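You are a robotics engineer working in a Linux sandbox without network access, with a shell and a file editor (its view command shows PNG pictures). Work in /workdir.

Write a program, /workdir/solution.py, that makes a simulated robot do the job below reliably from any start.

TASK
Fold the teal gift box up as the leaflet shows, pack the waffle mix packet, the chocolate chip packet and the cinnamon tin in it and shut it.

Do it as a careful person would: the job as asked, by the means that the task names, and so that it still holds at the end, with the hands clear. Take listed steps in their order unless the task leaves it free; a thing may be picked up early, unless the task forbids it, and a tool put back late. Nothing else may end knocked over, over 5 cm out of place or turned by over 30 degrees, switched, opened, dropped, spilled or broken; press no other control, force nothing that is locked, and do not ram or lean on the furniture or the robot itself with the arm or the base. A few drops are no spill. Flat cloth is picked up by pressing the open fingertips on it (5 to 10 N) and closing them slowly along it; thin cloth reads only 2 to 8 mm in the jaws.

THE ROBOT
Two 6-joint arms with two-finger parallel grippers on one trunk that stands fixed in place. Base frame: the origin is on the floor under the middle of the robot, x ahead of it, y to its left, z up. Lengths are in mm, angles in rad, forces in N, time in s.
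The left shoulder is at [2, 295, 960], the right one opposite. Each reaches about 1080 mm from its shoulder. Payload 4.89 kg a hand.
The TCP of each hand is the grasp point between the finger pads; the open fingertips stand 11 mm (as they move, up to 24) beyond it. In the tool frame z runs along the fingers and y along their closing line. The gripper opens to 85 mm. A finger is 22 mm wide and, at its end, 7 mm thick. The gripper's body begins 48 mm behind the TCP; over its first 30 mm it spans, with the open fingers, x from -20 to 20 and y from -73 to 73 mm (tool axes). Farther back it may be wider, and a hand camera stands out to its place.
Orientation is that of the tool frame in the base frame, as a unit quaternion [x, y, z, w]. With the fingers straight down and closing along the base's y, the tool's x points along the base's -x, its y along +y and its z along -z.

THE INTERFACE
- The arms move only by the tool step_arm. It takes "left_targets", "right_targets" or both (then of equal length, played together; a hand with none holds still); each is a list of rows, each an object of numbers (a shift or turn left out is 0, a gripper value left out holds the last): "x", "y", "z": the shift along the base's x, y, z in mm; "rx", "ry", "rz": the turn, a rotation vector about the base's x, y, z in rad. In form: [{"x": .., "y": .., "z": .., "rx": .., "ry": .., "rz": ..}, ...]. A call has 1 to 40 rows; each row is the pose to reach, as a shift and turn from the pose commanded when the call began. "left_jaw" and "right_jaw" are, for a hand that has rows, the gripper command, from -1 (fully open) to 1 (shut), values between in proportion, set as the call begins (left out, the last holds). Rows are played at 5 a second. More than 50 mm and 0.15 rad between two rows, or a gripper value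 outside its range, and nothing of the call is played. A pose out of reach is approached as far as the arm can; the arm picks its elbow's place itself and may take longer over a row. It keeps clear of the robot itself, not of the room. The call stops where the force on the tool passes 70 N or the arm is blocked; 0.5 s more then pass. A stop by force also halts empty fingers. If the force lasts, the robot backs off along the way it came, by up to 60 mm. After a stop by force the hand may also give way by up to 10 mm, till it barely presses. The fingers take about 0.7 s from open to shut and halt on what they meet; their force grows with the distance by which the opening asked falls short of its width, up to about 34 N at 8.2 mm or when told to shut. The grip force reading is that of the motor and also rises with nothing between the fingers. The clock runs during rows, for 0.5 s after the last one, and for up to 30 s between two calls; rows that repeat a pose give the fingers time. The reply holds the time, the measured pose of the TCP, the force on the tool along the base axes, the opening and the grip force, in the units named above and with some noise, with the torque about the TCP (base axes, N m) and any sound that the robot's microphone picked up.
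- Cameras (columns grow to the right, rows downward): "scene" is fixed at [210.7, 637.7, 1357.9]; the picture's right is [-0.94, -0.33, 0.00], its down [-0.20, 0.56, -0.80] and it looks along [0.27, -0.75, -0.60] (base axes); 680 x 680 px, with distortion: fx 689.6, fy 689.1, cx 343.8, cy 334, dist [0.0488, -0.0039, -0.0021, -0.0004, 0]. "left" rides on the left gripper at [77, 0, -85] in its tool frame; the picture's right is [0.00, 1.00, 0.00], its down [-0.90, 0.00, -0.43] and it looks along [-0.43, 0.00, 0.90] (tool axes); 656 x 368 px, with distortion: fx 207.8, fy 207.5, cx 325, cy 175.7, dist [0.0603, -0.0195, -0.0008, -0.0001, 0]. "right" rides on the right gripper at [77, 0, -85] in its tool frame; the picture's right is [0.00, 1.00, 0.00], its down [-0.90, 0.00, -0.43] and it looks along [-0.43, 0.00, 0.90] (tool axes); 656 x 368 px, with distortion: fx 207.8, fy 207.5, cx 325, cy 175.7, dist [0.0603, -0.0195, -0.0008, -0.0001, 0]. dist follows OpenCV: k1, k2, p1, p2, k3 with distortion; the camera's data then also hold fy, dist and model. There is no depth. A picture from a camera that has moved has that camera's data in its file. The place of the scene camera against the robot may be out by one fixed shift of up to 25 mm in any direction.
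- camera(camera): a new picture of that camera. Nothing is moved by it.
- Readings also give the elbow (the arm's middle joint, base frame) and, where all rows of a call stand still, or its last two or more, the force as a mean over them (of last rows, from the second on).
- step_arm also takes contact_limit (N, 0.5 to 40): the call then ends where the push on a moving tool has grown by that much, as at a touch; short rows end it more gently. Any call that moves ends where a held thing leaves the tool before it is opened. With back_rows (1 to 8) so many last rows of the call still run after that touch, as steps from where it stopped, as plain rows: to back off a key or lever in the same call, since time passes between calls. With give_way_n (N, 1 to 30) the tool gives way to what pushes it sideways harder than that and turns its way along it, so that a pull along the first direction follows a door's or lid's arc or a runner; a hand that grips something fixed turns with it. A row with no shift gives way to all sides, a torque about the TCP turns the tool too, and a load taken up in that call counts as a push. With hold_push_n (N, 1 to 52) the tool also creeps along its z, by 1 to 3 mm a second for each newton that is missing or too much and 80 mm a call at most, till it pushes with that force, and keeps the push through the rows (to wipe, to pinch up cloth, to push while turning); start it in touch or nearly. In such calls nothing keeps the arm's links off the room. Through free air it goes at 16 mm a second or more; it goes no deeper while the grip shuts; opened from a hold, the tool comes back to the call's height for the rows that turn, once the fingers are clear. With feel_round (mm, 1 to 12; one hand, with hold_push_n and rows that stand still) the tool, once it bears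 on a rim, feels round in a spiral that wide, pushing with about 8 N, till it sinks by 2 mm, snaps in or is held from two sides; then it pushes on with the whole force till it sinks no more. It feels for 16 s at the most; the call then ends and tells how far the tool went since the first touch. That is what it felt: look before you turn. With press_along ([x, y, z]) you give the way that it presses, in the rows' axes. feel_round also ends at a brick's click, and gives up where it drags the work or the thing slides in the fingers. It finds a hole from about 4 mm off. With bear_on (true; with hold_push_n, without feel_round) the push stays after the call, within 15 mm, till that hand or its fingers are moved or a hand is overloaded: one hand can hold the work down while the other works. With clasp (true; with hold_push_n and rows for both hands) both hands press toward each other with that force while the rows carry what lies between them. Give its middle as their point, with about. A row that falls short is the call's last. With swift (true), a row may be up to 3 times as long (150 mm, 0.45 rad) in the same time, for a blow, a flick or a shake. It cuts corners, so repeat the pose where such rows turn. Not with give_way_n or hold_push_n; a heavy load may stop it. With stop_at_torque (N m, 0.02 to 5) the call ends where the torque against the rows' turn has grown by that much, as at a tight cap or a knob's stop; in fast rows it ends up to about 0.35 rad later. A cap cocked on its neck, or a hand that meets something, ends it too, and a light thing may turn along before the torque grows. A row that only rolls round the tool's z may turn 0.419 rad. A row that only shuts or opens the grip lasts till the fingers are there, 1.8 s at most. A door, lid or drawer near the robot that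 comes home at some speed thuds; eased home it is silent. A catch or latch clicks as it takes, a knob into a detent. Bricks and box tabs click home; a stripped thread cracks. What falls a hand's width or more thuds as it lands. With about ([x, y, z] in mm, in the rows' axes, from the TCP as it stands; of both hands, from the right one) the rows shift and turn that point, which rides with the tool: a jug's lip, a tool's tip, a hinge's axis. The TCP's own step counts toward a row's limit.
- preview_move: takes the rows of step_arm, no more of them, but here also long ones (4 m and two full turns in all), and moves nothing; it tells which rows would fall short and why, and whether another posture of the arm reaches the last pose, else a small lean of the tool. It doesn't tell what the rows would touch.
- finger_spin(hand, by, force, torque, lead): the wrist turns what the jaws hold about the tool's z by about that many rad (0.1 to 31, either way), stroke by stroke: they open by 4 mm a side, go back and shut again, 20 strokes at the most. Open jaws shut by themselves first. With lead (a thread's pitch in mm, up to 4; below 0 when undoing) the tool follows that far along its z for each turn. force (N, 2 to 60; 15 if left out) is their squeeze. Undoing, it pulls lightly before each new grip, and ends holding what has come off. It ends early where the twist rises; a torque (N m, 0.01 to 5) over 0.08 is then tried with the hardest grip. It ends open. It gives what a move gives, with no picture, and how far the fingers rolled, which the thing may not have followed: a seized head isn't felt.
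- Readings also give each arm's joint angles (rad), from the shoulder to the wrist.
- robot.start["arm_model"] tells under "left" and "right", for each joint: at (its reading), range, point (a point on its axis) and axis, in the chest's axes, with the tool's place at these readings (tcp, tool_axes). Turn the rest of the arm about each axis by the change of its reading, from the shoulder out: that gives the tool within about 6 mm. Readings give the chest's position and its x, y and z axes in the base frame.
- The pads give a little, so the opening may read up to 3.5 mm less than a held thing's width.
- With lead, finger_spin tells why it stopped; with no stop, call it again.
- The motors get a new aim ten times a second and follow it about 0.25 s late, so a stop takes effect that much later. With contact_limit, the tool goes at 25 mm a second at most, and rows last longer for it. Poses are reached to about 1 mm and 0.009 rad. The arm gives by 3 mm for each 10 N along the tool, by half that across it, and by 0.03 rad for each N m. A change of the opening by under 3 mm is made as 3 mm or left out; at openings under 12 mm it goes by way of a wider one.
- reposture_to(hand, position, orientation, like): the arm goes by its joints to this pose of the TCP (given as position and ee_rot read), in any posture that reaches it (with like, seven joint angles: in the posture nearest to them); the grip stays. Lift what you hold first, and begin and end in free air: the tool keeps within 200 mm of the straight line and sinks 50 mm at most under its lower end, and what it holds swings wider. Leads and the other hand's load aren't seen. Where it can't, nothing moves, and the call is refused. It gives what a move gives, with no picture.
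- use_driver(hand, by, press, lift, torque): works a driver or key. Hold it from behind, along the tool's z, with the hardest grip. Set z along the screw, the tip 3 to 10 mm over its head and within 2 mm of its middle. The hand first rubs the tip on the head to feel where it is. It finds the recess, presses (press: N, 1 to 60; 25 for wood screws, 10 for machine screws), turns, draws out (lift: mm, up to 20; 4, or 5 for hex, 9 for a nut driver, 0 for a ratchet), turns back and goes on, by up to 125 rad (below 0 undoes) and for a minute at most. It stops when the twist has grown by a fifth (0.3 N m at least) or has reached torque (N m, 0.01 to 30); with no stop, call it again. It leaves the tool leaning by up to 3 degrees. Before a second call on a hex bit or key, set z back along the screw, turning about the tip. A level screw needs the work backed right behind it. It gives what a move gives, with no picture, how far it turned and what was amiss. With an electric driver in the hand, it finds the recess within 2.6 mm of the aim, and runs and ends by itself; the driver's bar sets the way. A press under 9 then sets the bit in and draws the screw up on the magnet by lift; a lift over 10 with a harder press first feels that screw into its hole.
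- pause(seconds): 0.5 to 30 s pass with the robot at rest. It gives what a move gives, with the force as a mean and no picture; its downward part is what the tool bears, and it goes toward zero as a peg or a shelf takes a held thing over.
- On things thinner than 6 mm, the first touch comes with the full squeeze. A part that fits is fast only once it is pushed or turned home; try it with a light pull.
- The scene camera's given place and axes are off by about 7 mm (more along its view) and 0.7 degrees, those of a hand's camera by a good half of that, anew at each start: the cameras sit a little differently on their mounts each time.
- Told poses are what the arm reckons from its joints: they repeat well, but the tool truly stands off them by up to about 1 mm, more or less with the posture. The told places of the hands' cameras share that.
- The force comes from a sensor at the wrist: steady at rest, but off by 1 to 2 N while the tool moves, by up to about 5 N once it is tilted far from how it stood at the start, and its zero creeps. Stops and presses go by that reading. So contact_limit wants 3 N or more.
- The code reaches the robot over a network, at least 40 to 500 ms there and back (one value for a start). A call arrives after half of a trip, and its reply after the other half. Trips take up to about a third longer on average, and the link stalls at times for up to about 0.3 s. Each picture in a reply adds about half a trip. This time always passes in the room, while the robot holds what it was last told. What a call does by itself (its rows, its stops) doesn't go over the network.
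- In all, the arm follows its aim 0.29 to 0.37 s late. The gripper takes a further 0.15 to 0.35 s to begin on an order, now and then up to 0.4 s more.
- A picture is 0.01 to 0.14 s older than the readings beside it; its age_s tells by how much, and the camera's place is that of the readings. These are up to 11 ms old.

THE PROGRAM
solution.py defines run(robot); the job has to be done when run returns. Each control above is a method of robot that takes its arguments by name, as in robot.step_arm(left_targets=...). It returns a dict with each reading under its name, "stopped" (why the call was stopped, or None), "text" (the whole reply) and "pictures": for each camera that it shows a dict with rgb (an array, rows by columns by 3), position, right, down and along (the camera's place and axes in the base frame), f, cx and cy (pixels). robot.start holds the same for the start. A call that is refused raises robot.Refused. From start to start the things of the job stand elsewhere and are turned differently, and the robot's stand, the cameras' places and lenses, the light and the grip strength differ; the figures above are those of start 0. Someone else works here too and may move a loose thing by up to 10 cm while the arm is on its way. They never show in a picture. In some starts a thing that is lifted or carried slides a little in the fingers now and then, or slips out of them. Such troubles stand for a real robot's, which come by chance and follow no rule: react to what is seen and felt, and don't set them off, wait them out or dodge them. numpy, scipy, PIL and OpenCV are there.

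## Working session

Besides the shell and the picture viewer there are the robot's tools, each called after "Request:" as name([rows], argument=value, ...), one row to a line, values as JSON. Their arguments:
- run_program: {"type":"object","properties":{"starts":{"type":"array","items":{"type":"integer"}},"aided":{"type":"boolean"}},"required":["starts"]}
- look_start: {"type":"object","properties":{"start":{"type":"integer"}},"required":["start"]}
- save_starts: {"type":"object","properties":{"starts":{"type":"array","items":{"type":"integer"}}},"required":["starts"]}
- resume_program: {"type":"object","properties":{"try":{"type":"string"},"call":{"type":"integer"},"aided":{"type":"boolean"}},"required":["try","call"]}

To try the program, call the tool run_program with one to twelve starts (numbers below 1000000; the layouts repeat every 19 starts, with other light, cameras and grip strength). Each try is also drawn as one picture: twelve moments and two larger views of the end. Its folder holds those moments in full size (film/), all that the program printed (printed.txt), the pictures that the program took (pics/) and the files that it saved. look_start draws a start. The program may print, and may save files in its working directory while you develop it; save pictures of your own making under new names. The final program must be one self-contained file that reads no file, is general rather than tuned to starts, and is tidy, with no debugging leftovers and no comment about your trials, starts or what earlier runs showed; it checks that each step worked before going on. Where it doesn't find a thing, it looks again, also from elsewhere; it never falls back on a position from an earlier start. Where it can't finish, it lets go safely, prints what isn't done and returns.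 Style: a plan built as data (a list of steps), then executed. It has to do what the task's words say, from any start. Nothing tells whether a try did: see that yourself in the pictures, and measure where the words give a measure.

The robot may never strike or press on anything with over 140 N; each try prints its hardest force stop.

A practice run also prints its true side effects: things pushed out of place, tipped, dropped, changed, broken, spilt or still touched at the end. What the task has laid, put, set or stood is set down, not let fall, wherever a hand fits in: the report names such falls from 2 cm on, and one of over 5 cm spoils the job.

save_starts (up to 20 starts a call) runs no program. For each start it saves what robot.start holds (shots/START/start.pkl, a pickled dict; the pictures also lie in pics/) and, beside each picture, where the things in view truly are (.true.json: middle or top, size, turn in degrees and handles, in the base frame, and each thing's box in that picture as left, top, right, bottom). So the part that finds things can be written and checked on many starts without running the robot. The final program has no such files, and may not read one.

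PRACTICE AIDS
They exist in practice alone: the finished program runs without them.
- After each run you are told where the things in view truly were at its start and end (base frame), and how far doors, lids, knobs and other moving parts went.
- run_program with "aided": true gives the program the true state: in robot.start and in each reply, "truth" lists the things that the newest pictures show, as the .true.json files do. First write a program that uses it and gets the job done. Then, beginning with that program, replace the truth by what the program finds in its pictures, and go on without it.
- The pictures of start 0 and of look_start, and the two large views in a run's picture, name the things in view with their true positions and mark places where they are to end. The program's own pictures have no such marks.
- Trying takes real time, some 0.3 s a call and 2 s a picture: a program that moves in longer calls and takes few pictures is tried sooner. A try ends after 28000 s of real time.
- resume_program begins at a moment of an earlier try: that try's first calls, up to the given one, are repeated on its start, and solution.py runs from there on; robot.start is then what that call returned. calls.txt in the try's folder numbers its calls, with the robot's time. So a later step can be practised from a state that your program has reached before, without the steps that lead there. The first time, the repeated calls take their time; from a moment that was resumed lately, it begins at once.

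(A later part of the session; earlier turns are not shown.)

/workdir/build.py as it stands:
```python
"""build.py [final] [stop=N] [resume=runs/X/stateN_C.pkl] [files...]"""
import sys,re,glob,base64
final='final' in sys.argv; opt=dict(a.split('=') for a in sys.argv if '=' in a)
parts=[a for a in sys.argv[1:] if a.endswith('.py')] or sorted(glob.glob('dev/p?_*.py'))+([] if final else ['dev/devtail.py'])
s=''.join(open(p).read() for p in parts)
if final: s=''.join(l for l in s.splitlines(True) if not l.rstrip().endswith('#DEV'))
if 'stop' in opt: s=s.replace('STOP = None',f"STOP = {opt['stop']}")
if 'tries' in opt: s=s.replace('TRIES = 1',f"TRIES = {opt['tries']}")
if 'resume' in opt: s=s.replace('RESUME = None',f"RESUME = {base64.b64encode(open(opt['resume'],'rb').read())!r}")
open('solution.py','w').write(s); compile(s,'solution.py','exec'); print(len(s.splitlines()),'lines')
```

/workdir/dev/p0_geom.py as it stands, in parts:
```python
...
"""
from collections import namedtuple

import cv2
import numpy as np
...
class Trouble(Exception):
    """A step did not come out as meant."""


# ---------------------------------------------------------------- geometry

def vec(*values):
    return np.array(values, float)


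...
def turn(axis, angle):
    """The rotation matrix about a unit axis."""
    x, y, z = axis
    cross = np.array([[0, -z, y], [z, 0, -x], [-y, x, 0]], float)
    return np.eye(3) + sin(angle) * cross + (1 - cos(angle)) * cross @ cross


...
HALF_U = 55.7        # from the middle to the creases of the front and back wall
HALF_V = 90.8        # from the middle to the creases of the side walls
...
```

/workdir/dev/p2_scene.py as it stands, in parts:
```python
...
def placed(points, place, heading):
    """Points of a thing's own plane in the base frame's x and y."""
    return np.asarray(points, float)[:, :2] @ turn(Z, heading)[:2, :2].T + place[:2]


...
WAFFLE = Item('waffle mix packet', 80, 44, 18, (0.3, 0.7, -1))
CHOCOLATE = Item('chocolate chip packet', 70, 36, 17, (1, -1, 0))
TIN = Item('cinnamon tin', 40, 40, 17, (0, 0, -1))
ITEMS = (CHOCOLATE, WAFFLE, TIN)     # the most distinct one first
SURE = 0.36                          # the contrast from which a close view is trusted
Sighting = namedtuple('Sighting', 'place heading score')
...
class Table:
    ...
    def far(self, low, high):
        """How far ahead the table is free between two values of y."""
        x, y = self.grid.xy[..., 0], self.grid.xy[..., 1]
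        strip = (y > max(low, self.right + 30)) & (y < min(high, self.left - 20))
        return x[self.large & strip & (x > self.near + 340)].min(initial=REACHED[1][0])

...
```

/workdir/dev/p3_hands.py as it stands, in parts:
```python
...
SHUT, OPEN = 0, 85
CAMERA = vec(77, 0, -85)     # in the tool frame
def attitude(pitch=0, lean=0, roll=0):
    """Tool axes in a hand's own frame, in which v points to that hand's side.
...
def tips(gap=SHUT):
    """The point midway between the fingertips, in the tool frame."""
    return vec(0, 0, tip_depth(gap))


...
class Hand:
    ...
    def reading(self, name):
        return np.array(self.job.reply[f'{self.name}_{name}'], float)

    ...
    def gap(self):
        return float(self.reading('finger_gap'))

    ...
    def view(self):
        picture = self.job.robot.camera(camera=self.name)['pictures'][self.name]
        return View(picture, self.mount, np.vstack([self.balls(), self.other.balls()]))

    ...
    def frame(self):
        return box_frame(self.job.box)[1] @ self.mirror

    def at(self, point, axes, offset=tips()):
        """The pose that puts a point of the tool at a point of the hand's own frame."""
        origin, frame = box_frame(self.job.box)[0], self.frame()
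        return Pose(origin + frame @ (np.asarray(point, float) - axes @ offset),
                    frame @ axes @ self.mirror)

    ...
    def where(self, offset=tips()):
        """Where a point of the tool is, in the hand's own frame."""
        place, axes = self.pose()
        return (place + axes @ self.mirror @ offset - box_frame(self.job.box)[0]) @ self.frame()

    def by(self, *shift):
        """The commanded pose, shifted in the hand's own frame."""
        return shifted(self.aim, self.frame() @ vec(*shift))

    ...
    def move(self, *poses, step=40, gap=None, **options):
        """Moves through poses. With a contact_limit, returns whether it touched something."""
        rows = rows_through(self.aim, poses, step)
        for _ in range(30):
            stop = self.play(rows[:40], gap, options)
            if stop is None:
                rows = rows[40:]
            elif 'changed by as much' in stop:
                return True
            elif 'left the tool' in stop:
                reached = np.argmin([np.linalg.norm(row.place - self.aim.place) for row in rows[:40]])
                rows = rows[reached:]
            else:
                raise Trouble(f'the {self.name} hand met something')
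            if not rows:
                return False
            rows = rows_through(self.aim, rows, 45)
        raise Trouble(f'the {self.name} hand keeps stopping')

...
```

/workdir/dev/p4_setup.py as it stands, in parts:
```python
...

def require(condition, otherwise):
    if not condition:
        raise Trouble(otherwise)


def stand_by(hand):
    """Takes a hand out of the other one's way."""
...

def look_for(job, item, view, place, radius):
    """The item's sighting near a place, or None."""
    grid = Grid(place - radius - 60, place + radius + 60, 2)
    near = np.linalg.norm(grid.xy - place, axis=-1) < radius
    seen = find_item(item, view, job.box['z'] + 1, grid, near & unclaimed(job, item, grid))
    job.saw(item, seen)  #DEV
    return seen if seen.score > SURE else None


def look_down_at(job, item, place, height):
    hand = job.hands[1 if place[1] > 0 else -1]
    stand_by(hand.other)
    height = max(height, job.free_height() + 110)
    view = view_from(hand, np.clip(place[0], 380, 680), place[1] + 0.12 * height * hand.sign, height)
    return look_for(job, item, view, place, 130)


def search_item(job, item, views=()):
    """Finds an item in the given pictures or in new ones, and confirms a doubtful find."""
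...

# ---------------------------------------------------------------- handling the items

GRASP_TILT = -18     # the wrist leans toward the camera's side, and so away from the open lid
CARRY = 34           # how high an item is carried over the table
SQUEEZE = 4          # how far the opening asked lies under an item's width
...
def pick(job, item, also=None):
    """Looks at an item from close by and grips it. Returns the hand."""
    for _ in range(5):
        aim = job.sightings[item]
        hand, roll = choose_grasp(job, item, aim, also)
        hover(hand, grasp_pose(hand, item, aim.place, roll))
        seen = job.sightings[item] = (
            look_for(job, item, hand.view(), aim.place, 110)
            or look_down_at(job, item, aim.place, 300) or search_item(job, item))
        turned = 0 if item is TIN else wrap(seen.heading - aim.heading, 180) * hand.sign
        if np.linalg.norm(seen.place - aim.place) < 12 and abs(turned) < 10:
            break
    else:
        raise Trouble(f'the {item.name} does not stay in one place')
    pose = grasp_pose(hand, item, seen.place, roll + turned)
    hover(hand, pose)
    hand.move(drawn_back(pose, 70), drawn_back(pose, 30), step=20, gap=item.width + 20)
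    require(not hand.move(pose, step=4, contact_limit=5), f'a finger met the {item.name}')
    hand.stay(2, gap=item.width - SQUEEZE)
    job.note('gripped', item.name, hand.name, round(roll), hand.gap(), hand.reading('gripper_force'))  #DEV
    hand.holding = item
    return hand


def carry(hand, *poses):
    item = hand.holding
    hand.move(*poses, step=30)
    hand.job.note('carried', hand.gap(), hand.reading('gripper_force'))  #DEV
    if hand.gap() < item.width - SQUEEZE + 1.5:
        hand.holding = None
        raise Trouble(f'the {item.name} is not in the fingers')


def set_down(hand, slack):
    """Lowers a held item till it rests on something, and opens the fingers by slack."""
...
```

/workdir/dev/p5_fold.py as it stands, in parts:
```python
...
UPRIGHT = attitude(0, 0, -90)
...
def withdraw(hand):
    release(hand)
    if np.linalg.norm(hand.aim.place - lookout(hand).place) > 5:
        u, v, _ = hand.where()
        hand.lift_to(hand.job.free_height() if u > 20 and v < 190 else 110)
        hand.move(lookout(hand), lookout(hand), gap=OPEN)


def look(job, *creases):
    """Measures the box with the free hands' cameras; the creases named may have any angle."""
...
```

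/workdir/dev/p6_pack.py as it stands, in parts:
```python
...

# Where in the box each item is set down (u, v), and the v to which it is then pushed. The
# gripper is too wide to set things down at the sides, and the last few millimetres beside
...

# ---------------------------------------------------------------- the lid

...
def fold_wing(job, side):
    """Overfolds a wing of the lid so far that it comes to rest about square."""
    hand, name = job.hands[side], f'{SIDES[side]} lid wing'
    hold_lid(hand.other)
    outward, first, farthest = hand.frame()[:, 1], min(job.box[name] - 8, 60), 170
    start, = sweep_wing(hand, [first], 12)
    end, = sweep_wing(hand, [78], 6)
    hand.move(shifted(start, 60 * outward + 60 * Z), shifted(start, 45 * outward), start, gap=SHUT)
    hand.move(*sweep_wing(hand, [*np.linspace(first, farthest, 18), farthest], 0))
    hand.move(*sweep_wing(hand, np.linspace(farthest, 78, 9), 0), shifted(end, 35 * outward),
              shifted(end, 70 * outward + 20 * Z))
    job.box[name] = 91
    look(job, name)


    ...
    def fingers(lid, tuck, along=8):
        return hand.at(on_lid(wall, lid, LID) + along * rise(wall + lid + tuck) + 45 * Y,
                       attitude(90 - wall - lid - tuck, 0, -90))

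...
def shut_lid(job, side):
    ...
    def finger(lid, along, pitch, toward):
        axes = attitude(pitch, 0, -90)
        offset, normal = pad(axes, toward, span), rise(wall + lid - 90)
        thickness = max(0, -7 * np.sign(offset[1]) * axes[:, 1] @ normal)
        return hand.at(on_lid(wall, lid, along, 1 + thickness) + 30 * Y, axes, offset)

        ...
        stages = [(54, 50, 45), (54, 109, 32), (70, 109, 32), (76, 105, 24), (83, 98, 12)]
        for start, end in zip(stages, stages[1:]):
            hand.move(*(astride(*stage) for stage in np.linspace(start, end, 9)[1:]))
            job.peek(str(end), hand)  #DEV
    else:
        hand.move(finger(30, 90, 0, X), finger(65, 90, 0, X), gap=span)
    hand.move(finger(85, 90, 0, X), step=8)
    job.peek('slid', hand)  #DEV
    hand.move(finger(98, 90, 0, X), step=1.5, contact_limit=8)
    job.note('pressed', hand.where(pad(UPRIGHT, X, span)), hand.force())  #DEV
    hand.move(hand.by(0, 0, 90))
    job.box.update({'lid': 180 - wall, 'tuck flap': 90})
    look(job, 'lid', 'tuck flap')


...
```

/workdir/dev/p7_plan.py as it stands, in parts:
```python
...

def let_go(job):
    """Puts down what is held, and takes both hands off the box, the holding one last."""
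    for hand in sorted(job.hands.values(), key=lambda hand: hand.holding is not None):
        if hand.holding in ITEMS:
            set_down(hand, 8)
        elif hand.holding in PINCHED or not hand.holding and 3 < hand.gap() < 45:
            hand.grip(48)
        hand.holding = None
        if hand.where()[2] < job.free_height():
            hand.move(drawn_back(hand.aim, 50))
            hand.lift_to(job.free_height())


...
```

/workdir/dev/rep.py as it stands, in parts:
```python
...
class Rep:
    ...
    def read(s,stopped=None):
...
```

```bash
cd /workdir
python3 - <<'E'
import re
def sub(path, old, new):
    s=open(path).read(); assert s.count(old)==1, (path, old, s.count(old)); open(path,'w').write(s.replace(old,new))
p='dev/p6_pack.py'
s=open(p).read()
a=s.index('# Where in the box each'); b=s.index('# ---------------------------------------------------------------- the lid')
s=s[:a]+'''# The v at which each item is set down in the box, and that to which it is then pushed: the
# gripper is too wide to set things down at the sides.
BERTHS = {WAFFLE: (25, 51), CHOCOLATE: (-28, -55), TIN: (-4, -4)}


def in_box(job, places):
    """Places of the base frame in the box's u and v."""
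    return (places - job.place()) @ turn(Z, job.box['heading'])[:2, :2]


def is_packed(job, item):
    return bool(np.all(np.abs(in_box(job, job.sightings[item].place)) < (HALF_U, HALF_V)))


def holding_at(hand, item, u, v, lift, roll=0):
    """The pose for a held item at a place of the hand's own frame, its underside lifted so far."""
    return hand.at((u, v, 7 + lift), turn(Z, roll) @ attitude(GRASP_TILT), tips(item.width))


def push_aside(hand, item, v, goal):
    """Pushes an item across the floor of the box with the shut fingers."""
    way = np.sign(goal - v)
    start, end = v - way * (item.width / 2 + 17), goal - way * (item.width / 2 + 11.5)
    axes = attitude(-8)
    hand.move(*(hand.at((0, start, z), axes) for z in (90, 50, 26)), gap=SHUT)
    require(not hand.move(hand.at((0, start, 7), axes), step=4, contact_limit=4),
            f'a finger met the {item.name}')
    hand.move(hand.at((0, end, 7), axes), step=5)
    hand.move(hand.by(0, -3 * way, 0), hand.by(0, -3 * way, 90))


def look_into_box(hand, item, v):
    """Looks for an item on the floor of the box, near some v of the hand's own frame."""
    job = hand.job
    place = placed([(0, v * hand.sign)], job.place(), job.box['heading'])[0]
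    hand.move(hand.by(-10, 0, 150))
    for u, height in ((-5, 345), (-25, 300), (10, 380)):
        pose = hand.at((u, max(v, 30), height), UPRIGHT, CAMERA)
        hand.move(pose, pose, gap=OPEN)
        seen = look_for(job, item, hand.view(), place, 45, 0.6 * SURE)
        if seen:
            return seen
    return search_item(job, item)


def pack(job, item):
    """Carries an item low round the box, over a side wall and down to its berth."""
    for hand in job.hands.values():
        withdraw(hand)
    if not job.sightings[item].score:
        job.sightings[item] = find_again(job, item)
    if is_packed(job, item):
        return
    hand = pick(job, item)
    carry(hand, hand.by(0, 0, CARRY))
    u, v, _ = hand.where(tips(item.width))
    wide = max(v, 210)
    carry(hand, hand.by(0, wide - v, 0), holding_at(hand, item, u, wide, CARRY, -45),
          holding_at(hand, item, 0, 210, CARRY, -45), holding_at(hand, item, 0, 190, CARRY))
    look(job)
    v, goal = hand.sign * vec(*BERTHS[item])
    carry(hand, holding_at(hand, item, 0, 145, CARRY), holding_at(hand, item, 0, 140, 68),
          holding_at(hand, item, 0, v, 68))
    require(not carry(hand, holding_at(hand, item, 0, v, 24), step=5, contact_limit=4),
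            f'the {item.name} met the rim of the box')
    carry(hand, holding_at(hand, item, 0, v, 8), step=3, contact_limit=4)
    set_down(hand, 5)
    hand.move(hand.by(0, 0, 20), hand.by(0, 0, 90))
    if goal != v:
        push_aside(hand, item, v, goal)
    job.sightings[item] = look_into_box(hand, item, goal)
    job.note('packed', item.name, in_box(job, job.sightings[item].place), job.sightings[item].score)  #DEV


'''+s[b:]
s=s.replace('min(job.box[name] - 8, 60), 170','min(job.box[name] - 8, 60), 166').replace('job.box[name] = 91','job.box[name] = 88')
open(p,'w').write(s)

p='dev/p4_setup.py'
sub(p,'def look_for(job, item, view, place, radius):','def look_for(job, item, view, place, radius, least=SURE):')
sub(p,'return seen if seen.score > SURE else None','return seen if seen.score > least else None')
sub(p,'''# ---------------------------------------------------------------- handling the items
''','''def find_again(job, item):
    return look_down_at(job, item, job.sightings[item].place, 300) or search_item(job, item)


# ---------------------------------------------------------------- handling the items
''')
sub(p,'''        seen = job.sightings[item] = (
            look_for(job, item, hand.view(), aim.place, 110)
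            or look_down_at(job, item, aim.place, 300) or search_item(job, item))
''','''        seen = look_for(job, item, hand.view(), aim.place, 110) or find_again(job, item)
        job.sightings[item] = seen
''')
sub(p,'''def carry(hand, *poses):
    item = hand.holding
    hand.move(*poses, step=30)
    hand.job.note('carried', hand.gap(), hand.reading('gripper_force'))  #DEV
    if hand.gap() < item.width - SQUEEZE + 1.5:
        hand.holding = None
        raise Trouble(f'the {item.name} is not in the fingers')
''','''def carry(hand, *poses, step=30, **options):
    """Moves a held item. Where it is stays unsure, with a score of 0, till it is seen again."""
    job, item = hand.job, hand.holding
    try:
        touched = hand.move(*poses, step=step, **options)
    finally:
        job.sightings[item] = Sighting(hand.pose().place[:2], job.sightings[item].heading, 0)
        job.note('carried', hand.gap(), hand.reading('gripper_force'))  #DEV
        if hand.gap() < item.width - SQUEEZE + 1.5:
            hand.holding = None
    require(hand.holding, f'the {item.name} is not in the fingers')
    return touched
''')
p='dev/p3_hands.py'
sub(p,'''            elif 'left the tool' in stop:
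''','''            elif 'left the tool' in stop:
                require(self.holding not in ITEMS, f'the {self.name} hand lost what it held')
''')
p='dev/p4_setup.py'
sub(p,'''def require(condition, otherwise):
    if not condition:
        raise Trouble(otherwise)


''','')
p='dev/p0_geom.py'
sub(p,'''    """A step did not come out as meant."""

''','''    """A step did not come out as meant."""


def require(condition, otherwise):
    if not condition:
        raise Trouble(otherwise)

''')
p='dev/p7_plan.py'
sub(p,'''            let_go(job)
            print('Not done''','''            with suppress(Trouble, robot.Refused):
                let_go(job)
            print('Not done''')
sub('dev/p0_geom.py','from collections import namedtuple\n','from collections import namedtuple\nfrom contextlib import suppress\n')
p='dev/p6_pack.py'
sub(p,"""    hand.move(finger(98, 90, 0, X), step=1.5, contact_limit=8)
""","""    hand.move(finger(98, 90, 0, X), step=1.5, contact_limit=10)
""")
E
python3 build.py tries=2
```

```text
2009 lines
```

Request:
run_program(starts=[35,21,38,39,41,42,43,44], aided=true)

```text
start 35: the program ran to its end; ended at 804 s after 433 calls; force stops 0; side effects: none; picture: runs/047_start35/film.png
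truly, at the start (base frame, mm): teal gift box middle [546.0, -121.0, 741.0], turned 14.0 degrees; waffle mix packet middle [723.0, 136.0, 749.0], turned -90.0 degrees; teal gift box inside top [545.0, -117.0, 742.0], turned 14.0 degrees; chocolate chip packet middle [613.0, -313.0, 748.0], turned -74.0 degrees; cinnamon tin middle [684.0, -276.0, 748.0], turned -31.0 degrees; teal gift box left front ear middle [457.0, -230.0, 741.0], turned to -0.0 degrees (shut 90.0, open 0.0); teal gift box right lid wing middle [605.0, 70.0, 741.0], turned to 0.0 degrees (shut 90.0, open 0.0); teal gift box front wall middle [567.0, -203.0, 741.0], turned to 0.0 degrees (shut 90.0, open 0.0); teal gift box tuck flap middle [484.0, 121.0, 741.0], turned to -0.0 degrees (shut 90.0, open 0.0); tomato slice middle [630.0, 291.0, 752.0], turned -87.0 degrees; sausage patty middle [547.0, 291.0, 753.0], turned -87.0 degrees; teal gift box lid middle [504.0, 43.0, 741.0], turned to -0.0 degrees (shut 90.0, open 0.0); teal gift box right back ear middle [635.0, -12.0, 741.0], turned to 0.0 degrees (shut 90.0, open 0.0); teal gift box left outer wall middle [430.0, -151.0, 741.0], turned to -0.0 degrees (shut 90.0, open 0.0); teal gift box left wall top middle [400.0, -158.0, 741.0], turned to 0.0 degrees (shut 90.0, open 0.0); teal gift box left inner wall middle [370.0, -166.0, 741.0], turned to 0.0 degrees (shut 90.0, open 0.0)
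truly, at the end (base frame, mm): teal gift box left wall top middle [494.0, 77.0, 799.0], turned to 87.7 degrees (shut 90.0, open 0.0); teal gift box right wall top middle [486.0, -100.0, 799.0], turned to 85.6 degrees (shut 90.0, open 0.0); teal gift box left lid wing middle [493.0, 72.0, 775.0], turned to 88.2 degrees (shut 90.0, open 0.0); teal gift box right lid wing middle [486.0, -94.0, 775.0], turned to 89.0 degrees (shut 90.0, open 0.0); teal gift box left outer wall middle [494.0, 80.0, 770.0], turned to 89.6 degrees (shut 90.0, open 0.0); teal gift box left inner wall middle [494.0, 75.0, 771.0], turned to 92.3 degrees (shut 90.0, open 0.0); teal gift box right outer wall middle [486.0, -102.0, 770.0], turned to 89.5 degrees (shut 90.0, open 0.0); teal gift box right inner wall middle [486.0, -97.0, 771.0], turned to 93.7 degrees (shut 90.0, open 0.0); teal gift box lid middle [490.0, -11.0, 797.0], turned to 91.0 degrees (shut 90.0, open 0.0); teal gift box back wall middle [546.0, -14.0, 770.0], turned to 91.1 degrees (shut 90.0, open 0.0); teal gift box front wall middle [434.0, -9.0, 770.0], turned to 89.3 degrees (shut 90.0, open 0.0); teal gift box tuck flap middle [436.0, -9.0, 769.0], turned to 88.6 degrees (shut 90.0, open 0.0); sausage patty middle [547.0, 291.0, 753.0], turned -87.0 degrees; cheese square middle [464.0, 291.0, 751.0], turned -87.0 degrees; egg round middle [381.0, 291.0, 753.0], turned -87.0 degrees; tomato slice middle [630.0, 291.0, 752.0], turned -87.0 degrees
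truly, parts that move: teal gift box left front ear turns from 90 (shut) to 0 (open) degrees: -0 at the start, -12.5 to 163.4 on the way, 89.5 at the end; teal gift box right lid wing turns from 90 (shut) to 0 (open) degrees: 0 at the start, 0 to 156 on the way, 89 at the end; teal gift box front wall turns from 90 (shut) to 0 (open) degrees: 0 at the start, 0 to 144.6 on the way, 89.3 at the end; teal gift box tuck flap turns from 90 (shut) to 0 (open) degrees: -0 at the start, -2.6 to 110.2 on the way, 88.6 at the end; teal gift box lid turns from 90 (shut) to 0 (open) degrees: -0 at the start, -24.1 to 91 on the way, 91 at the end; teal gift box right back ear turns from 90 (shut) to 0 (open) degrees: 0 at the start, -1.2 to 163.5 on the way, 89.7 at the end; teal gift box left outer wall turns from 90 (shut) to 0 (open) degrees: -0 at the start, -3.5 to 90.5 on the way, 89.6 at the end; teal gift box left wall top turns from 90 (shut) to 0 (open) degrees: 0 at the start, -0.3 to 103.7 on the way, 87.7 at the end

start 21: the program ran to its end; ended at 917 s after 426 calls; force stops 0; side effects: gift lid is still touched; gift flap is still touched; picture: runs/047_start21/film.png
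truly, at the start (base frame, mm): teal gift box middle [397.0, -23.0, 741.0], turned -86.0 degrees; waffle mix packet middle [560.0, 249.0, 749.0], turned -160.0 degrees; teal gift box inside top [401.0, -23.0, 742.0], turned -86.0 degrees; chocolate chip packet middle [558.0, -232.0, 748.0], turned -42.0 degrees; cinnamon tin middle [704.0, -275.0, 748.0], turned -114.0 degrees; teal gift box left lid wing middle [559.0, 93.0, 741.0], turned to 0.0 degrees (shut 90.0, open 0.0); teal gift box left back ear middle [472.0, 95.0, 741.0], turned to 0.0 degrees (shut 90.0, open 0.0); teal gift box right lid wing middle [574.0, -115.0, 741.0], turned to 0.0 degrees (shut 90.0, open 0.0); teal gift box right inner wall middle [409.0, -205.0, 741.0], turned to 0.0 degrees (shut 90.0, open 0.0); tomato slice middle [580.0, 341.0, 752.0], turned -87.0 degrees; teal gift box right back ear middle [488.0, -130.0, 741.0], turned to 0.0 degrees (shut 90.0, open 0.0); teal gift box lid middle [565.0, -11.0, 741.0], turned to -0.0 degrees (shut 90.0, open 0.0); gift box leaflet middle [801.0, 7.0, 873.0], turned -96.0 degrees; sausage patty middle [497.0, 341.0, 753.0], turned -87.0 degrees; teal gift box tuck flap middle [646.0, -6.0, 741.0], turned to -0.0 degrees (shut 90.0, open 0.0); teal gift box right wall top middle [407.0, -174.0, 741.0], turned to 0.0 degrees (shut 90.0, open 0.0)
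truly, at the end (base frame, mm): teal gift box middle [495.0, 6.0, 741.0], turned -90.0 degrees; waffle mix packet middle [502.0, 61.0, 751.0], turned 178.0 degrees; teal gift box inside top [499.0, 6.0, 742.0], turned -90.0 degrees; chocolate chip packet middle [500.0, -53.0, 751.0], turned 5.0 degrees; cinnamon tin middle [495.0, 2.0, 751.0], turned -145.0 degrees; teal gift box tuck flap middle [550.0, 6.0, 935.0], turned to 0.4 degrees (shut 90.0, open 0.0); teal gift box left lid wing middle [529.0, 90.0, 855.0], turned to 85.1 degrees (shut 90.0, open 0.0); teal gift box lid middle [551.0, 6.0, 854.0], turned to 0.2 degrees (shut 90.0, open 0.0); teal gift box left wall top middle [495.0, 94.0, 799.0], turned to 87.5 degrees (shut 90.0, open 0.0); teal gift box right lid wing middle [529.0, -78.0, 856.0], turned to 87.1 degrees (shut 90.0, open 0.0); teal gift box back wall middle [551.0, 6.0, 770.0], turned to 90.0 degrees (shut 90.0, open 0.0); teal gift box left inner wall middle [495.0, 92.0, 771.0], turned to 92.6 degrees (shut 90.0, open 0.0); teal gift box left outer wall middle [495.0, 97.0, 770.0], turned to 89.6 degrees (shut 90.0, open 0.0); teal gift box right wall top middle [495.0, -83.0, 799.0], turned to 85.5 degrees (shut 90.0, open 0.0); teal gift box front wall middle [439.0, 6.0, 770.0], turned to 89.5 degrees (shut 90.0, open 0.0); teal gift box right back ear middle [527.0, -83.0, 769.0], turned to 89.5 degrees (shut 90.0, open 0.0)
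truly, parts that move: teal gift box left lid wing turns from 90 (shut) to 0 (open) degrees: 0 at the start, -0.5 to 161.9 on the way, 85.1 at the end; teal gift box left back ear turns from 90 (shut) to 0 (open) degrees: 0 at the start, -7.5 to 163.5 on the way, 89.5 at the end; teal gift box right lid wing turns from 90 (shut) to 0 (open) degrees: 0 at the start, -0.2 to 156.4 on the way, 87.1 at the end; teal gift box right inner wall turns from 90 (shut) to 0 (open) degrees: 0 at the start, 0 to 113.3 on the way, 93.7 at the end; teal gift box right back ear turns from 90 (shut) to 0 (open) degrees: 0 at the start, -1.1 to 163.5 on the way, 89.5 at the end; teal gift box lid turns from 90 (shut) to 0 (open) degrees: -0 at the start, -23.9 to 50.1 on the way, 0.2 at the end; teal gift box tuck flap turns from 90 (shut) to 0 (open) degrees: -0 at the start, -3.6 to 3.6 on the way, 0.4 at the end; teal gift box right wall top turns from 90 (shut) to 0 (open) degrees: 0 at the start, 0 to 88.1 on the way, 85.5 at the end
fold the right back ear in: the check afterwards failed
pack the chocolate chip packet: the right hand lost what it held
fold the right wing: the check afterwards failed
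fold the right wing: the check afterwards failed

start 38: the program ran to its end; ended at 829 s after 412 calls; force stops 0; side effects: none; picture: runs/047_start38/film.png
truly, at the start (base frame, mm): teal gift box middle [413.0, -146.0, 741.0], turned -75.0 degrees; waffle mix packet middle [510.0, 244.0, 749.0], turned -50.0 degrees; teal gift box inside top [416.0, -145.0, 742.0], turned -75.0 degrees; chocolate chip packet middle [576.0, -267.0, 750.0], turned -40.0 degrees; cinnamon tin middle [707.0, -268.0, 748.0], turned 135.0 degrees; teal gift box right inner wall middle [461.0, -322.0, 741.0], turned to -0.0 degrees (shut 90.0, open 0.0); teal gift box right wall top middle [453.0, -292.0, 741.0], turned to -0.0 degrees (shut 90.0, open 0.0); teal gift box left lid wing middle [549.0, 0.0, 741.0], turned to 0.0 degrees (shut 90.0, open 0.0); teal gift box right outer wall middle [444.0, -262.0, 741.0], turned to -0.0 degrees (shut 90.0, open 0.0); teal gift box left back ear middle [463.0, -15.0, 741.0], turned to 0.0 degrees (shut 90.0, open 0.0); gift box leaflet middle [799.0, 3.0, 873.0], turned -89.0 degrees; teal gift box right back ear middle [523.0, -233.0, 741.0], turned to -0.0 degrees (shut 90.0, open 0.0); teal gift box right front ear middle [362.0, -277.0, 741.0], turned to -0.0 degrees (shut 90.0, open 0.0); tomato slice middle [580.0, 341.0, 752.0], turned -87.0 degrees; sausage patty middle [497.0, 341.0, 753.0], turned -87.0 degrees; teal gift box left inner wall middle [364.0, 30.0, 741.0], turned to 0.0 degrees (shut 90.0, open 0.0)
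truly, at the end (base frame, mm): teal gift box left wall top middle [508.0, 90.0, 799.0], turned to 88.5 degrees (shut 90.0, open 0.0); teal gift box right wall top middle [504.0, -88.0, 799.0], turned to 85.8 degrees (shut 90.0, open 0.0); teal gift box left lid wing middle [507.0, 84.0, 775.0], turned to 88.2 degrees (shut 90.0, open 0.0); teal gift box right lid wing middle [503.0, -82.0, 775.0], turned to 89.0 degrees (shut 90.0, open 0.0); teal gift box left outer wall middle [508.0, 92.0, 770.0], turned to 89.6 degrees (shut 90.0, open 0.0); teal gift box left inner wall middle [508.0, 87.0, 771.0], turned to 91.6 degrees (shut 90.0, open 0.0); teal gift box right outer wall middle [504.0, -90.0, 770.0], turned to 89.5 degrees (shut 90.0, open 0.0); teal gift box right inner wall middle [504.0, -85.0, 771.0], turned to 93.5 degrees (shut 90.0, open 0.0); teal gift box lid middle [506.0, 1.0, 797.0], turned to 90.9 degrees (shut 90.0, open 0.0); teal gift box back wall middle [562.0, 0.0, 770.0], turned to 91.2 degrees (shut 90.0, open 0.0); teal gift box front wall middle [450.0, 2.0, 770.0], turned to 89.2 degrees (shut 90.0, open 0.0); teal gift box tuck flap middle [452.0, 2.0, 769.0], turned to 88.6 degrees (shut 90.0, open 0.0); sausage patty middle [497.0, 341.0, 753.0], turned -87.0 degrees; tomato slice middle [580.0, 341.0, 752.0], turned -87.0 degrees; gift box leaflet middle [803.0, 4.0, 873.0], turned -88.0 degrees; cheese square middle [414.0, 341.0, 751.0], turned -87.0 degrees
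truly, parts that move: teal gift box right inner wall turns from 90 (shut) to 0 (open) degrees: -0 at the start, -0 to 108.5 on the way, 93.5 at the end; teal gift box right wall top turns from 90 (shut) to 0 (open) degrees: -0 at the start, -0 to 88.1 on the way, 85.8 at the end; teal gift box left lid wing turns from 90 (shut) to 0 (open) degrees: 0 at the start, -1.3 to 159.8 on the way, 88.2 at the end; teal gift box right outer wall turns from 90 (shut) to 0 (open) degrees: -0 at the start, -0 to 90.4 on the way, 89.5 at the end; teal gift box left back ear turns from 90 (shut) to 0 (open) degrees: 0 at the start, -6.9 to 162.3 on the way, 89.5 at the end; teal gift box right back ear turns from 90 (shut) to 0 (open) degrees: -0 at the start, -1.1 to 163.3 on the way, 89.5 at the end; teal gift box right front ear turns from 90 (shut) to 0 (open) degrees: -0 at the start, -15.2 to 163.2 on the way, 89.5 at the end; teal gift box left inner wall turns from 90 (shut) to 0 (open) degrees: 0 at the start, 0 to 105.4 on the way, 91.6 at the end

start 39: the program ran to its end; ended at 968 s after 455 calls; force stops 0; side effects: none; picture: runs/047_start39/film.png
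truly, at the start (base frame, mm): teal gift box middle [460.0, -181.0, 741.0], turned -68.0 degrees; waffle mix packet middle [547.0, 190.0, 749.0], turned -27.0 degrees; teal gift box inside top [464.0, -180.0, 742.0], turned -68.0 degrees; chocolate chip packet middle [724.0, -202.0, 748.0], turned -91.0 degrees; cinnamon tin middle [635.0, -240.0, 750.0], turned -151.0 degrees; tomato slice middle [630.0, 290.0, 752.0], turned -87.0 degrees; sausage patty middle [548.0, 291.0, 753.0], turned -87.0 degrees; teal gift box left lid wing middle [579.0, -20.0, 741.0], turned to 0.0 degrees (shut 90.0, open 0.0); tomato slice middle [630.0, 373.0, 752.0], turned -98.0 degrees; cheese square middle [464.0, 290.0, 751.0], turned -87.0 degrees; filling platter middle [506.0, 332.0, 743.0], turned -90.0 degrees; gift box leaflet middle [864.0, -31.0, 873.0], turned -88.0 degrees; sausage patty middle [548.0, 374.0, 753.0], turned -98.0 degrees; teal gift box left back ear middle [495.0, -45.0, 741.0], turned to 0.0 degrees (shut 90.0, open 0.0); teal gift box tuck flap middle [691.0, -86.0, 741.0], turned to -0.0 degrees (shut 90.0, open 0.0); teal gift box right inner wall middle [530.0, -350.0, 741.0], turned to 0.0 degrees (shut 90.0, open 0.0)
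truly, at the end (base frame, mm): teal gift box left wall top middle [487.0, 77.0, 799.0], turned to 88.1 degrees (shut 90.0, open 0.0); teal gift box right wall top middle [481.0, -100.0, 799.0], turned to 86.9 degrees (shut 90.0, open 0.0); teal gift box left lid wing middle [484.0, 72.0, 779.0], turned to 88.2 degrees (shut 90.0, open 0.0); teal gift box right lid wing middle [479.0, -95.0, 779.0], turned to 87.8 degrees (shut 90.0, open 0.0); teal gift box lid middle [484.0, -12.0, 801.0], turned to 86.9 degrees (shut 90.0, open 0.0); teal gift box left outer wall middle [487.0, 79.0, 770.0], turned to 89.6 degrees (shut 90.0, open 0.0); teal gift box left inner wall middle [487.0, 74.0, 771.0], turned to 91.9 degrees (shut 90.0, open 0.0); teal gift box right outer wall middle [481.0, -103.0, 770.0], turned to 89.6 degrees (shut 90.0, open 0.0); teal gift box tuck flap middle [429.0, -10.0, 777.0], turned to 92.6 degrees (shut 90.0, open 0.0); teal gift box back wall middle [539.0, -14.0, 770.0], turned to 91.1 degrees (shut 90.0, open 0.0); teal gift box front wall middle [427.0, -10.0, 770.0], turned to 89.3 degrees (shut 90.0, open 0.0); cheese square middle [464.0, 290.0, 751.0], turned -87.0 degrees; sausage patty middle [548.0, 291.0, 753.0], turned -87.0 degrees; egg round middle [381.0, 290.0, 753.0], turned -87.0 degrees; tomato slice middle [630.0, 290.0, 752.0], turned -87.0 degrees; filling platter middle [506.0, 332.0, 743.0], turned -90.0 degrees
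truly, parts that move: teal gift box left lid wing turns from 90 (shut) to 0 (open) degrees: 0 at the start, -0.5 to 158.5 on the way, 88.2 at the end; teal gift box left back ear turns from 90 (shut) to 0 (open) degrees: 0 at the start, -11.8 to 161.3 on the way, 89.5 at the end; teal gift box tuck flap turns from 90 (shut) to 0 (open) degrees: -0 at the start, -5.6 to 111.2 on the way, 92.6 at the end; teal gift box right inner wall turns from 90 (shut) to 0 (open) degrees: 0 at the start, 0 to 111.4 on the way, 92.7 at the end; teal gift box right wall top turns from 90 (shut) to 0 (open) degrees: 0 at the start, 0 to 89 on the way, 86.9 at the end; teal gift box right front ear turns from 90 (shut) to 0 (open) degrees: -0 at the start, -15.5 to 161.9 on the way, 89.5 at the end; teal gift box right outer wall turns from 90 (shut) to 0 (open) degrees: 0 at the start, 0 to 90.4 on the way, 89.6 at the end; teal gift box left wall top turns from 90 (shut) to 0 (open) degrees: 0 at the start, -0.4 to 103.7 on the way, 88.1 at the end
pack the waffle mix packet: a finger met the waffle mix packet

start 41: the program ran to its end; ended at 119 s after 45 calls; force stops 0; side effects: none; picture: runs/047_start41/film.png
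truly, at the start (base frame, mm): teal gift box middle [399.0, 126.0, 741.0], turned -128.0 degrees; waffle mix packet middle [588.0, 343.0, 749.0], turned 167.0 degrees; teal gift box inside top [402.0, 124.0, 742.0], turned -128.0 degrees; chocolate chip packet middle [475.0, -152.0, 748.0], turned 124.0 degrees; cinnamon tin middle [585.0, -186.0, 748.0], turned -108.0 degrees; tomato slice middle [530.0, 440.0, 752.0], turned -87.0 degrees; tomato slice middle [530.0, 523.0, 752.0], turned -98.0 degrees; slider leaflet middle [747.0, 672.0, 873.0], turned -90.0 degrees; teal gift box tuck flap middle [597.0, -27.0, 741.0], turned to -0.0 degrees (shut 90.0, open 0.0); sausage patty middle [448.0, 441.0, 753.0], turned -87.0 degrees; teal gift box right lid wing middle [470.0, -61.0, 741.0], turned to 0.0 degrees (shut 90.0, open 0.0); sausage patty middle [448.0, 524.0, 753.0], turned -98.0 degrees; teal gift box left inner wall middle [510.0, 270.0, 741.0], turned to 0.0 degrees (shut 90.0, open 0.0); teal gift box left wall top middle [491.0, 246.0, 741.0], turned to 0.0 degrees (shut 90.0, open 0.0); filling platter middle [406.0, 482.0, 743.0], turned -90.0 degrees; teal gift box lid middle [533.0, 23.0, 741.0], turned to -0.0 degrees (shut 90.0, open 0.0)
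truly, at the end (base frame, mm): teal gift box middle [399.0, 126.0, 741.0], turned -128.0 degrees; waffle mix packet middle [588.0, 343.0, 749.0], turned 167.0 degrees; teal gift box inside top [402.0, 124.0, 742.0], turned -128.0 degrees; chocolate chip packet middle [332.0, 328.0, 748.0], turned 0.0 degrees; cinnamon tin middle [585.0, -186.0, 748.0], turned -108.0 degrees; teal gift box left front ear middle [402.0, 266.0, 741.0], turned to -0.0 degrees (shut 90.0, open 0.0); egg round middle [281.0, 440.0, 753.0], turned -87.0 degrees; cheese square middle [364.0, 440.0, 751.0], turned -87.0 degrees; teal gift box front wall middle [332.0, 178.0, 741.0], turned to -0.0 degrees (shut 90.0, open 0.0); sausage patty middle [448.0, 441.0, 753.0], turned -87.0 degrees; filling platter middle [406.0, 482.0, 743.0], turned -90.0 degrees; teal gift box left outer wall middle [472.0, 221.0, 741.0], turned to 0.0 degrees (shut 90.0, open 0.0); egg round middle [281.0, 523.0, 753.0], turned -98.0 degrees; teal gift box left wall top middle [491.0, 246.0, 741.0], turned to -0.0 degrees (shut 90.0, open 0.0); cheese square middle [364.0, 523.0, 751.0], turned -98.0 degrees; teal gift box left inner wall middle [510.0, 270.0, 741.0], turned to -0.0 degrees (shut 90.0, open 0.0)
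truly, parts that move: teal gift box tuck flap turns from 90 (shut) to 0 (open) degrees: -0 at the start, -0 to -0 on the way, -0 at the end; teal gift box right lid wing turns from 90 (shut) to 0 (open) degrees: 0 at the start, 0 to 0 on the way, 0 at the end; teal gift box left inner wall turns from 90 (shut) to 0 (open) degrees: 0 at the start, 0 to 0 on the way, -0 at the end; teal gift box left wall top turns from 90 (shut) to 0 (open) degrees: 0 at the start, 0 to 0 on the way, -0 at the end; teal gift box lid turns from 90 (shut) to 0 (open) degrees: -0 at the start, -0 to -0 on the way, 0 at the end; teal gift box left outer wall turns from 90 (shut) to 0 (open) degrees: -0 at the start, -0 to -0 on the way, 0 at the end; teal gift box right back ear turns from 90 (shut) to 0 (open) degrees: 0 at the start, 0 to 0 on the way, 0 at the end; teal gift box back wall turns from 90 (shut) to 0 (open) degrees: -0 at the start, -0 to -0 on the way, -0 at the end
clear the work space: the right hand could not reach its aim
clear the work space: the right hand could not reach its aim

start 42: the program ran to its end; ended at 925 s after 472 calls; force stops 0; side effects: gift mix on the floor; picture: runs/047_start42/film.png
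truly, at the start (base frame, mm): teal gift box middle [449.0, 68.0, 741.0], turned -122.0 degrees; waffle mix packet middle [591.0, 287.0, 749.0], turned 94.0 degrees; teal gift box inside top [452.0, 66.0, 742.0], turned -122.0 degrees; chocolate chip packet middle [536.0, -203.0, 748.0], turned 94.0 degrees; cinnamon tin middle [659.0, -189.0, 748.0], turned -32.0 degrees; tomato slice middle [630.0, 390.0, 752.0], turned -87.0 degrees; sausage patty middle [548.0, 391.0, 753.0], turned -87.0 degrees; teal gift box right lid wing middle [540.0, -110.0, 741.0], turned to 0.0 degrees (shut 90.0, open 0.0); tomato slice middle [630.0, 473.0, 752.0], turned -98.0 degrees; teal gift box left inner wall middle [544.0, 223.0, 741.0], turned to 0.0 degrees (shut 90.0, open 0.0); teal gift box right back ear middle [461.0, -72.0, 741.0], turned to 0.0 degrees (shut 90.0, open 0.0); teal gift box left wall top middle [528.0, 197.0, 741.0], turned to 0.0 degrees (shut 90.0, open 0.0); sausage patty middle [548.0, 474.0, 753.0], turned -98.0 degrees; teal gift box lid middle [593.0, -20.0, 741.0], turned to -0.0 degrees (shut 90.0, open 0.0); teal gift box tuck flap middle [661.0, -63.0, 741.0], turned to -0.0 degrees (shut 90.0, open 0.0); filling platter middle [506.0, 432.0, 743.0], turned -90.0 degrees
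truly, at the end (base frame, mm): teal gift box middle [158.0, -182.0, 111.0], turned -115.0 degrees; waffle mix packet middle [199.0, -499.0, 9.0], turned 148.0 degrees; teal gift box inside top [157.0, -182.0, 107.0], turned -115.0 degrees; chocolate chip packet middle [270.0, -259.0, 21.0], turned 65.0 degrees; cinnamon tin middle [231.0, -286.0, 32.0], turned -102.0 degrees; cheese square middle [464.0, 390.0, 751.0], turned -87.0 degrees
truly, parts that move: teal gift box right lid wing turns from 90 (shut) to 0 (open) degrees: 0 at the start, 0 to 162.2 on the way, 85.2 at the end; teal gift box left inner wall turns from 90 (shut) to 0 (open) degrees: 0 at the start, 0 to 100.7 on the way, 83.1 at the end; teal gift box right back ear turns from 90 (shut) to 0 (open) degrees: 0 at the start, -1.2 to 164 on the way, 89.5 at the end; teal gift box left wall top turns from 90 (shut) to 0 (open) degrees: 0 at the start, -0.3 to 103.7 on the way, 97 at the end; teal gift box lid turns from 90 (shut) to 0 (open) degrees: -0 at the start, -24 to 48.5 on the way, 1.1 at the end; teal gift box tuck flap turns from 90 (shut) to 0 (open) degrees: -0 at the start, -2.5 to 108.7 on the way, 54.5 at the end; teal gift box left back ear turns from 90 (shut) to 0 (open) degrees: 0 at the start, -7.2 to 161.4 on the way, 89.5 at the end; teal gift box left outer wall turns from 90 (shut) to 0 (open) degrees: -0 at the start, -4.4 to 90.5 on the way, 89.6 at the end
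shut the lid: the check afterwards failed
shut the lid: the box does not look as it should

start 43: the program ran to its end; ended at 795 s after 432 calls; force stops 0; side effects: gift left dust is still touched; picture: runs/047_start43/film.png
truly, at the start (base frame, mm): teal gift box middle [428.0, 49.0, 741.0], turned -105.0 degrees; waffle mix packet middle [653.0, 227.0, 749.0], turned 54.0 degrees; teal gift box inside top [431.0, 48.0, 742.0], turned -105.0 degrees; chocolate chip packet middle [585.0, -194.0, 748.0], turned -66.0 degrees; cinnamon tin middle [761.0, -188.0, 748.0], turned 133.0 degrees; gift box leaflet middle [846.0, 89.0, 873.0], turned -89.0 degrees; tomato slice middle [630.0, 390.0, 752.0], turned -87.0 degrees; teal gift box right lid wing middle [565.0, -95.0, 741.0], turned to 0.0 degrees (shut 90.0, open 0.0); sausage patty middle [548.0, 391.0, 753.0], turned -87.0 degrees; teal gift box left lid wing middle [619.0, 106.0, 741.0], turned to 0.0 degrees (shut 90.0, open 0.0); tomato slice middle [630.0, 473.0, 752.0], turned -98.0 degrees; teal gift box left back ear middle [537.0, 137.0, 741.0], turned to 0.0 degrees (shut 90.0, open 0.0); teal gift box tuck flap middle [669.0, -15.0, 741.0], turned to -0.0 degrees (shut 90.0, open 0.0); teal gift box left inner wall middle [475.0, 225.0, 741.0], turned to 0.0 degrees (shut 90.0, open 0.0); teal gift box left wall top middle [467.0, 196.0, 741.0], turned to 0.0 degrees (shut 90.0, open 0.0); sausage patty middle [548.0, 474.0, 753.0], turned -98.0 degrees
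truly, at the end (base frame, mm): teal gift box middle [261.0, -131.0, 718.0], turned -35.0 degrees; teal gift box right outer wall middle [313.0, -177.0, 785.0], turned to 89.5 degrees (shut 90.0, open 0.0); teal gift box right wall top middle [296.0, -176.0, 808.0], turned to 85.2 degrees (shut 90.0, open 0.0); teal gift box back wall middle [270.0, -83.0, 758.0], turned to 90.6 degrees (shut 90.0, open 0.0); teal gift box right lid wing middle [278.0, -146.0, 863.0], turned to 83.2 degrees (shut 90.0, open 0.0); teal gift box lid middle [225.0, -85.0, 829.0], turned to 0.7 degrees (shut 90.0, open 0.0); teal gift box left back ear middle [195.0, -60.0, 710.0], turned to 89.5 degrees (shut 90.0, open 0.0); teal gift box tuck flap middle [179.0, -104.0, 883.0], turned to 52.1 degrees (shut 90.0, open 0.0); teal gift box left lid wing middle [164.0, -65.0, 793.0], turned to 120.3 degrees (shut 90.0, open 0.0); teal gift box left outer wall middle [179.0, -85.0, 702.0], turned to 89.6 degrees (shut 90.0, open 0.0); teal gift box left wall top middle [166.0, -86.0, 727.0], turned to 97.0 degrees (shut 90.0, open 0.0); egg round middle [381.0, 390.0, 753.0], turned -87.0 degrees; cheese square middle [464.0, 390.0, 751.0], turned -87.0 degrees
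truly, parts that move: teal gift box right lid wing turns from 90 (shut) to 0 (open) degrees: 0 at the start, -0.3 to 159.2 on the way, 83.2 at the end; teal gift box left lid wing turns from 90 (shut) to 0 (open) degrees: 0 at the start, -0.6 to 157.4 on the way, 120.3 at the end; teal gift box left back ear turns from 90 (shut) to 0 (open) degrees: 0 at the start, -7.7 to 161.5 on the way, 89.5 at the end; teal gift box tuck flap turns from 90 (shut) to 0 (open) degrees: -0 at the start, -3.6 to 108.1 on the way, 52.1 at the end; teal gift box left inner wall turns from 90 (shut) to 0 (open) degrees: 0 at the start, 0 to 99.3 on the way, 82.9 at the end; teal gift box left wall top turns from 90 (shut) to 0 (open) degrees: 0 at the start, -0.3 to 103.8 on the way, 97 at the end; teal gift box back wall turns from 90 (shut) to 0 (open) degrees: -0 at the start, -0 to 91.3 on the way, 90.6 at the end; teal gift box right back ear turns from 90 (shut) to 0 (open) degrees: 0 at the start, -1.2 to 166.2 on the way, 89.5 at the end
shut the lid: the check afterwards failed
shut the lid: the box does not look as it should

start 44: the program ran to its end; ended at 540 s after 253 calls; force stops 0; side effects: gift is still touched; picture: runs/047_start44/film.png
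truly, at the start (base frame, mm): teal gift box middle [395.0, -176.0, 741.0], turned -90.0 degrees; waffle mix packet middle [533.0, 128.0, 749.0], turned 156.0 degrees; teal gift box inside top [399.0, -176.0, 742.0], turned -90.0 degrees; chocolate chip packet middle [508.0, -382.0, 748.0], turned 142.0 degrees; cinnamon tin middle [699.0, -372.0, 748.0], turned 18.0 degrees; teal gift box right inner wall middle [395.0, -358.0, 741.0], turned to 0.0 degrees (shut 90.0, open 0.0); teal gift box right back ear middle [478.0, -290.0, 741.0], turned to 0.0 degrees (shut 90.0, open 0.0); teal gift box right wall top middle [395.0, -328.0, 741.0], turned to 0.0 degrees (shut 90.0, open 0.0); teal gift box right lid wing middle [565.0, -281.0, 741.0], turned to 0.0 degrees (shut 90.0, open 0.0); teal gift box right outer wall middle [395.0, -296.0, 741.0], turned to -0.0 degrees (shut 90.0, open 0.0); teal gift box left lid wing middle [566.0, -73.0, 741.0], turned to 0.0 degrees (shut 90.0, open 0.0); teal gift box left back ear middle [479.0, -63.0, 741.0], turned to 0.0 degrees (shut 90.0, open 0.0); teal gift box right front ear middle [311.0, -289.0, 741.0], turned to -0.0 degrees (shut 90.0, open 0.0); gift box leaflet middle [770.0, -116.0, 873.0], turned -89.0 degrees; teal gift box left inner wall middle [396.0, 6.0, 741.0], turned to 0.0 degrees (shut 90.0, open 0.0); tomato slice middle [530.0, 241.0, 752.0], turned -87.0 degrees
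truly, at the end (base frame, mm): teal gift box middle [397.0, -22.0, 741.0], turned -89.0 degrees; waffle mix packet middle [632.0, 190.0, 749.0], turned 91.0 degrees; teal gift box inside top [401.0, -22.0, 742.0], turned -89.0 degrees; chocolate chip packet middle [555.0, -376.0, 748.0], turned -180.0 degrees; cinnamon tin middle [699.0, -372.0, 748.0], turned 18.0 degrees; teal gift box back wall middle [482.0, -20.0, 741.0], turned to 0.0 degrees (shut 90.0, open 0.0); teal gift box right outer wall middle [400.0, -142.0, 741.0], turned to 0.0 degrees (shut 90.0, open 0.0); teal gift box right back ear middle [483.0, -133.0, 741.0], turned to 0.0 degrees (shut 90.0, open 0.0); teal gift box front wall middle [312.0, -24.0, 741.0], turned to 0.0 degrees (shut 90.0, open 0.0); teal gift box right wall top middle [400.0, -173.0, 741.0], turned to 0.1 degrees (shut 90.0, open 0.0); teal gift box right front ear middle [316.0, -137.0, 741.0], turned to 0.0 degrees (shut 90.0, open 0.0); teal gift box left front ear middle [311.0, 89.0, 741.0], turned to 0.0 degrees (shut 90.0, open 0.0); teal gift box right inner wall middle [401.0, -204.0, 741.0], turned to -0.0 degrees (shut 90.0, open 0.0); teal gift box lid middle [566.0, -19.0, 741.0], turned to -0.0 degrees (shut 90.0, open 0.0); teal gift box left outer wall middle [395.0, 98.0, 741.0], turned to 0.0 degrees (shut 90.0, open 0.0); teal gift box left back ear middle [478.0, 93.0, 741.0], turned to 0.0 degrees (shut 90.0, open 0.0)
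truly, parts that move: teal gift box right inner wall turns from 90 (shut) to 0 (open) degrees: 0 at the start, 0 to 0 on the way, -0 at the end; teal gift box right back ear turns from 90 (shut) to 0 (open) degrees: 0 at the start, 0 to 0.2 on the way, 0 at the end; teal gift box right wall top turns from 90 (shut) to 0 (open) degrees: 0 at the start, 0 to 0.1 on the way, 0.1 at the end; teal gift box right lid wing turns from 90 (shut) to 0 (open) degrees: 0 at the start, 0 to 0 on the way, 0 at the end; teal gift box right outer wall turns from 90 (shut) to 0 (open) degrees: -0 at the start, -0 to -0 on the way, 0 at the end; teal gift box left lid wing turns from 90 (shut) to 0 (open) degrees: 0 at the start, 0 to 0 on the way, 0 at the end; teal gift box left back ear turns from 90 (shut) to 0 (open) degrees: 0 at the start, 0 to 0 on the way, 0 at the end; teal gift box right front ear turns from 90 (shut) to 0 (open) degrees: -0 at the start, -0 to -0 on the way, 0 at the end
raise the front wall: its edge did not come up
raise the front wall: its edge did not come up
```

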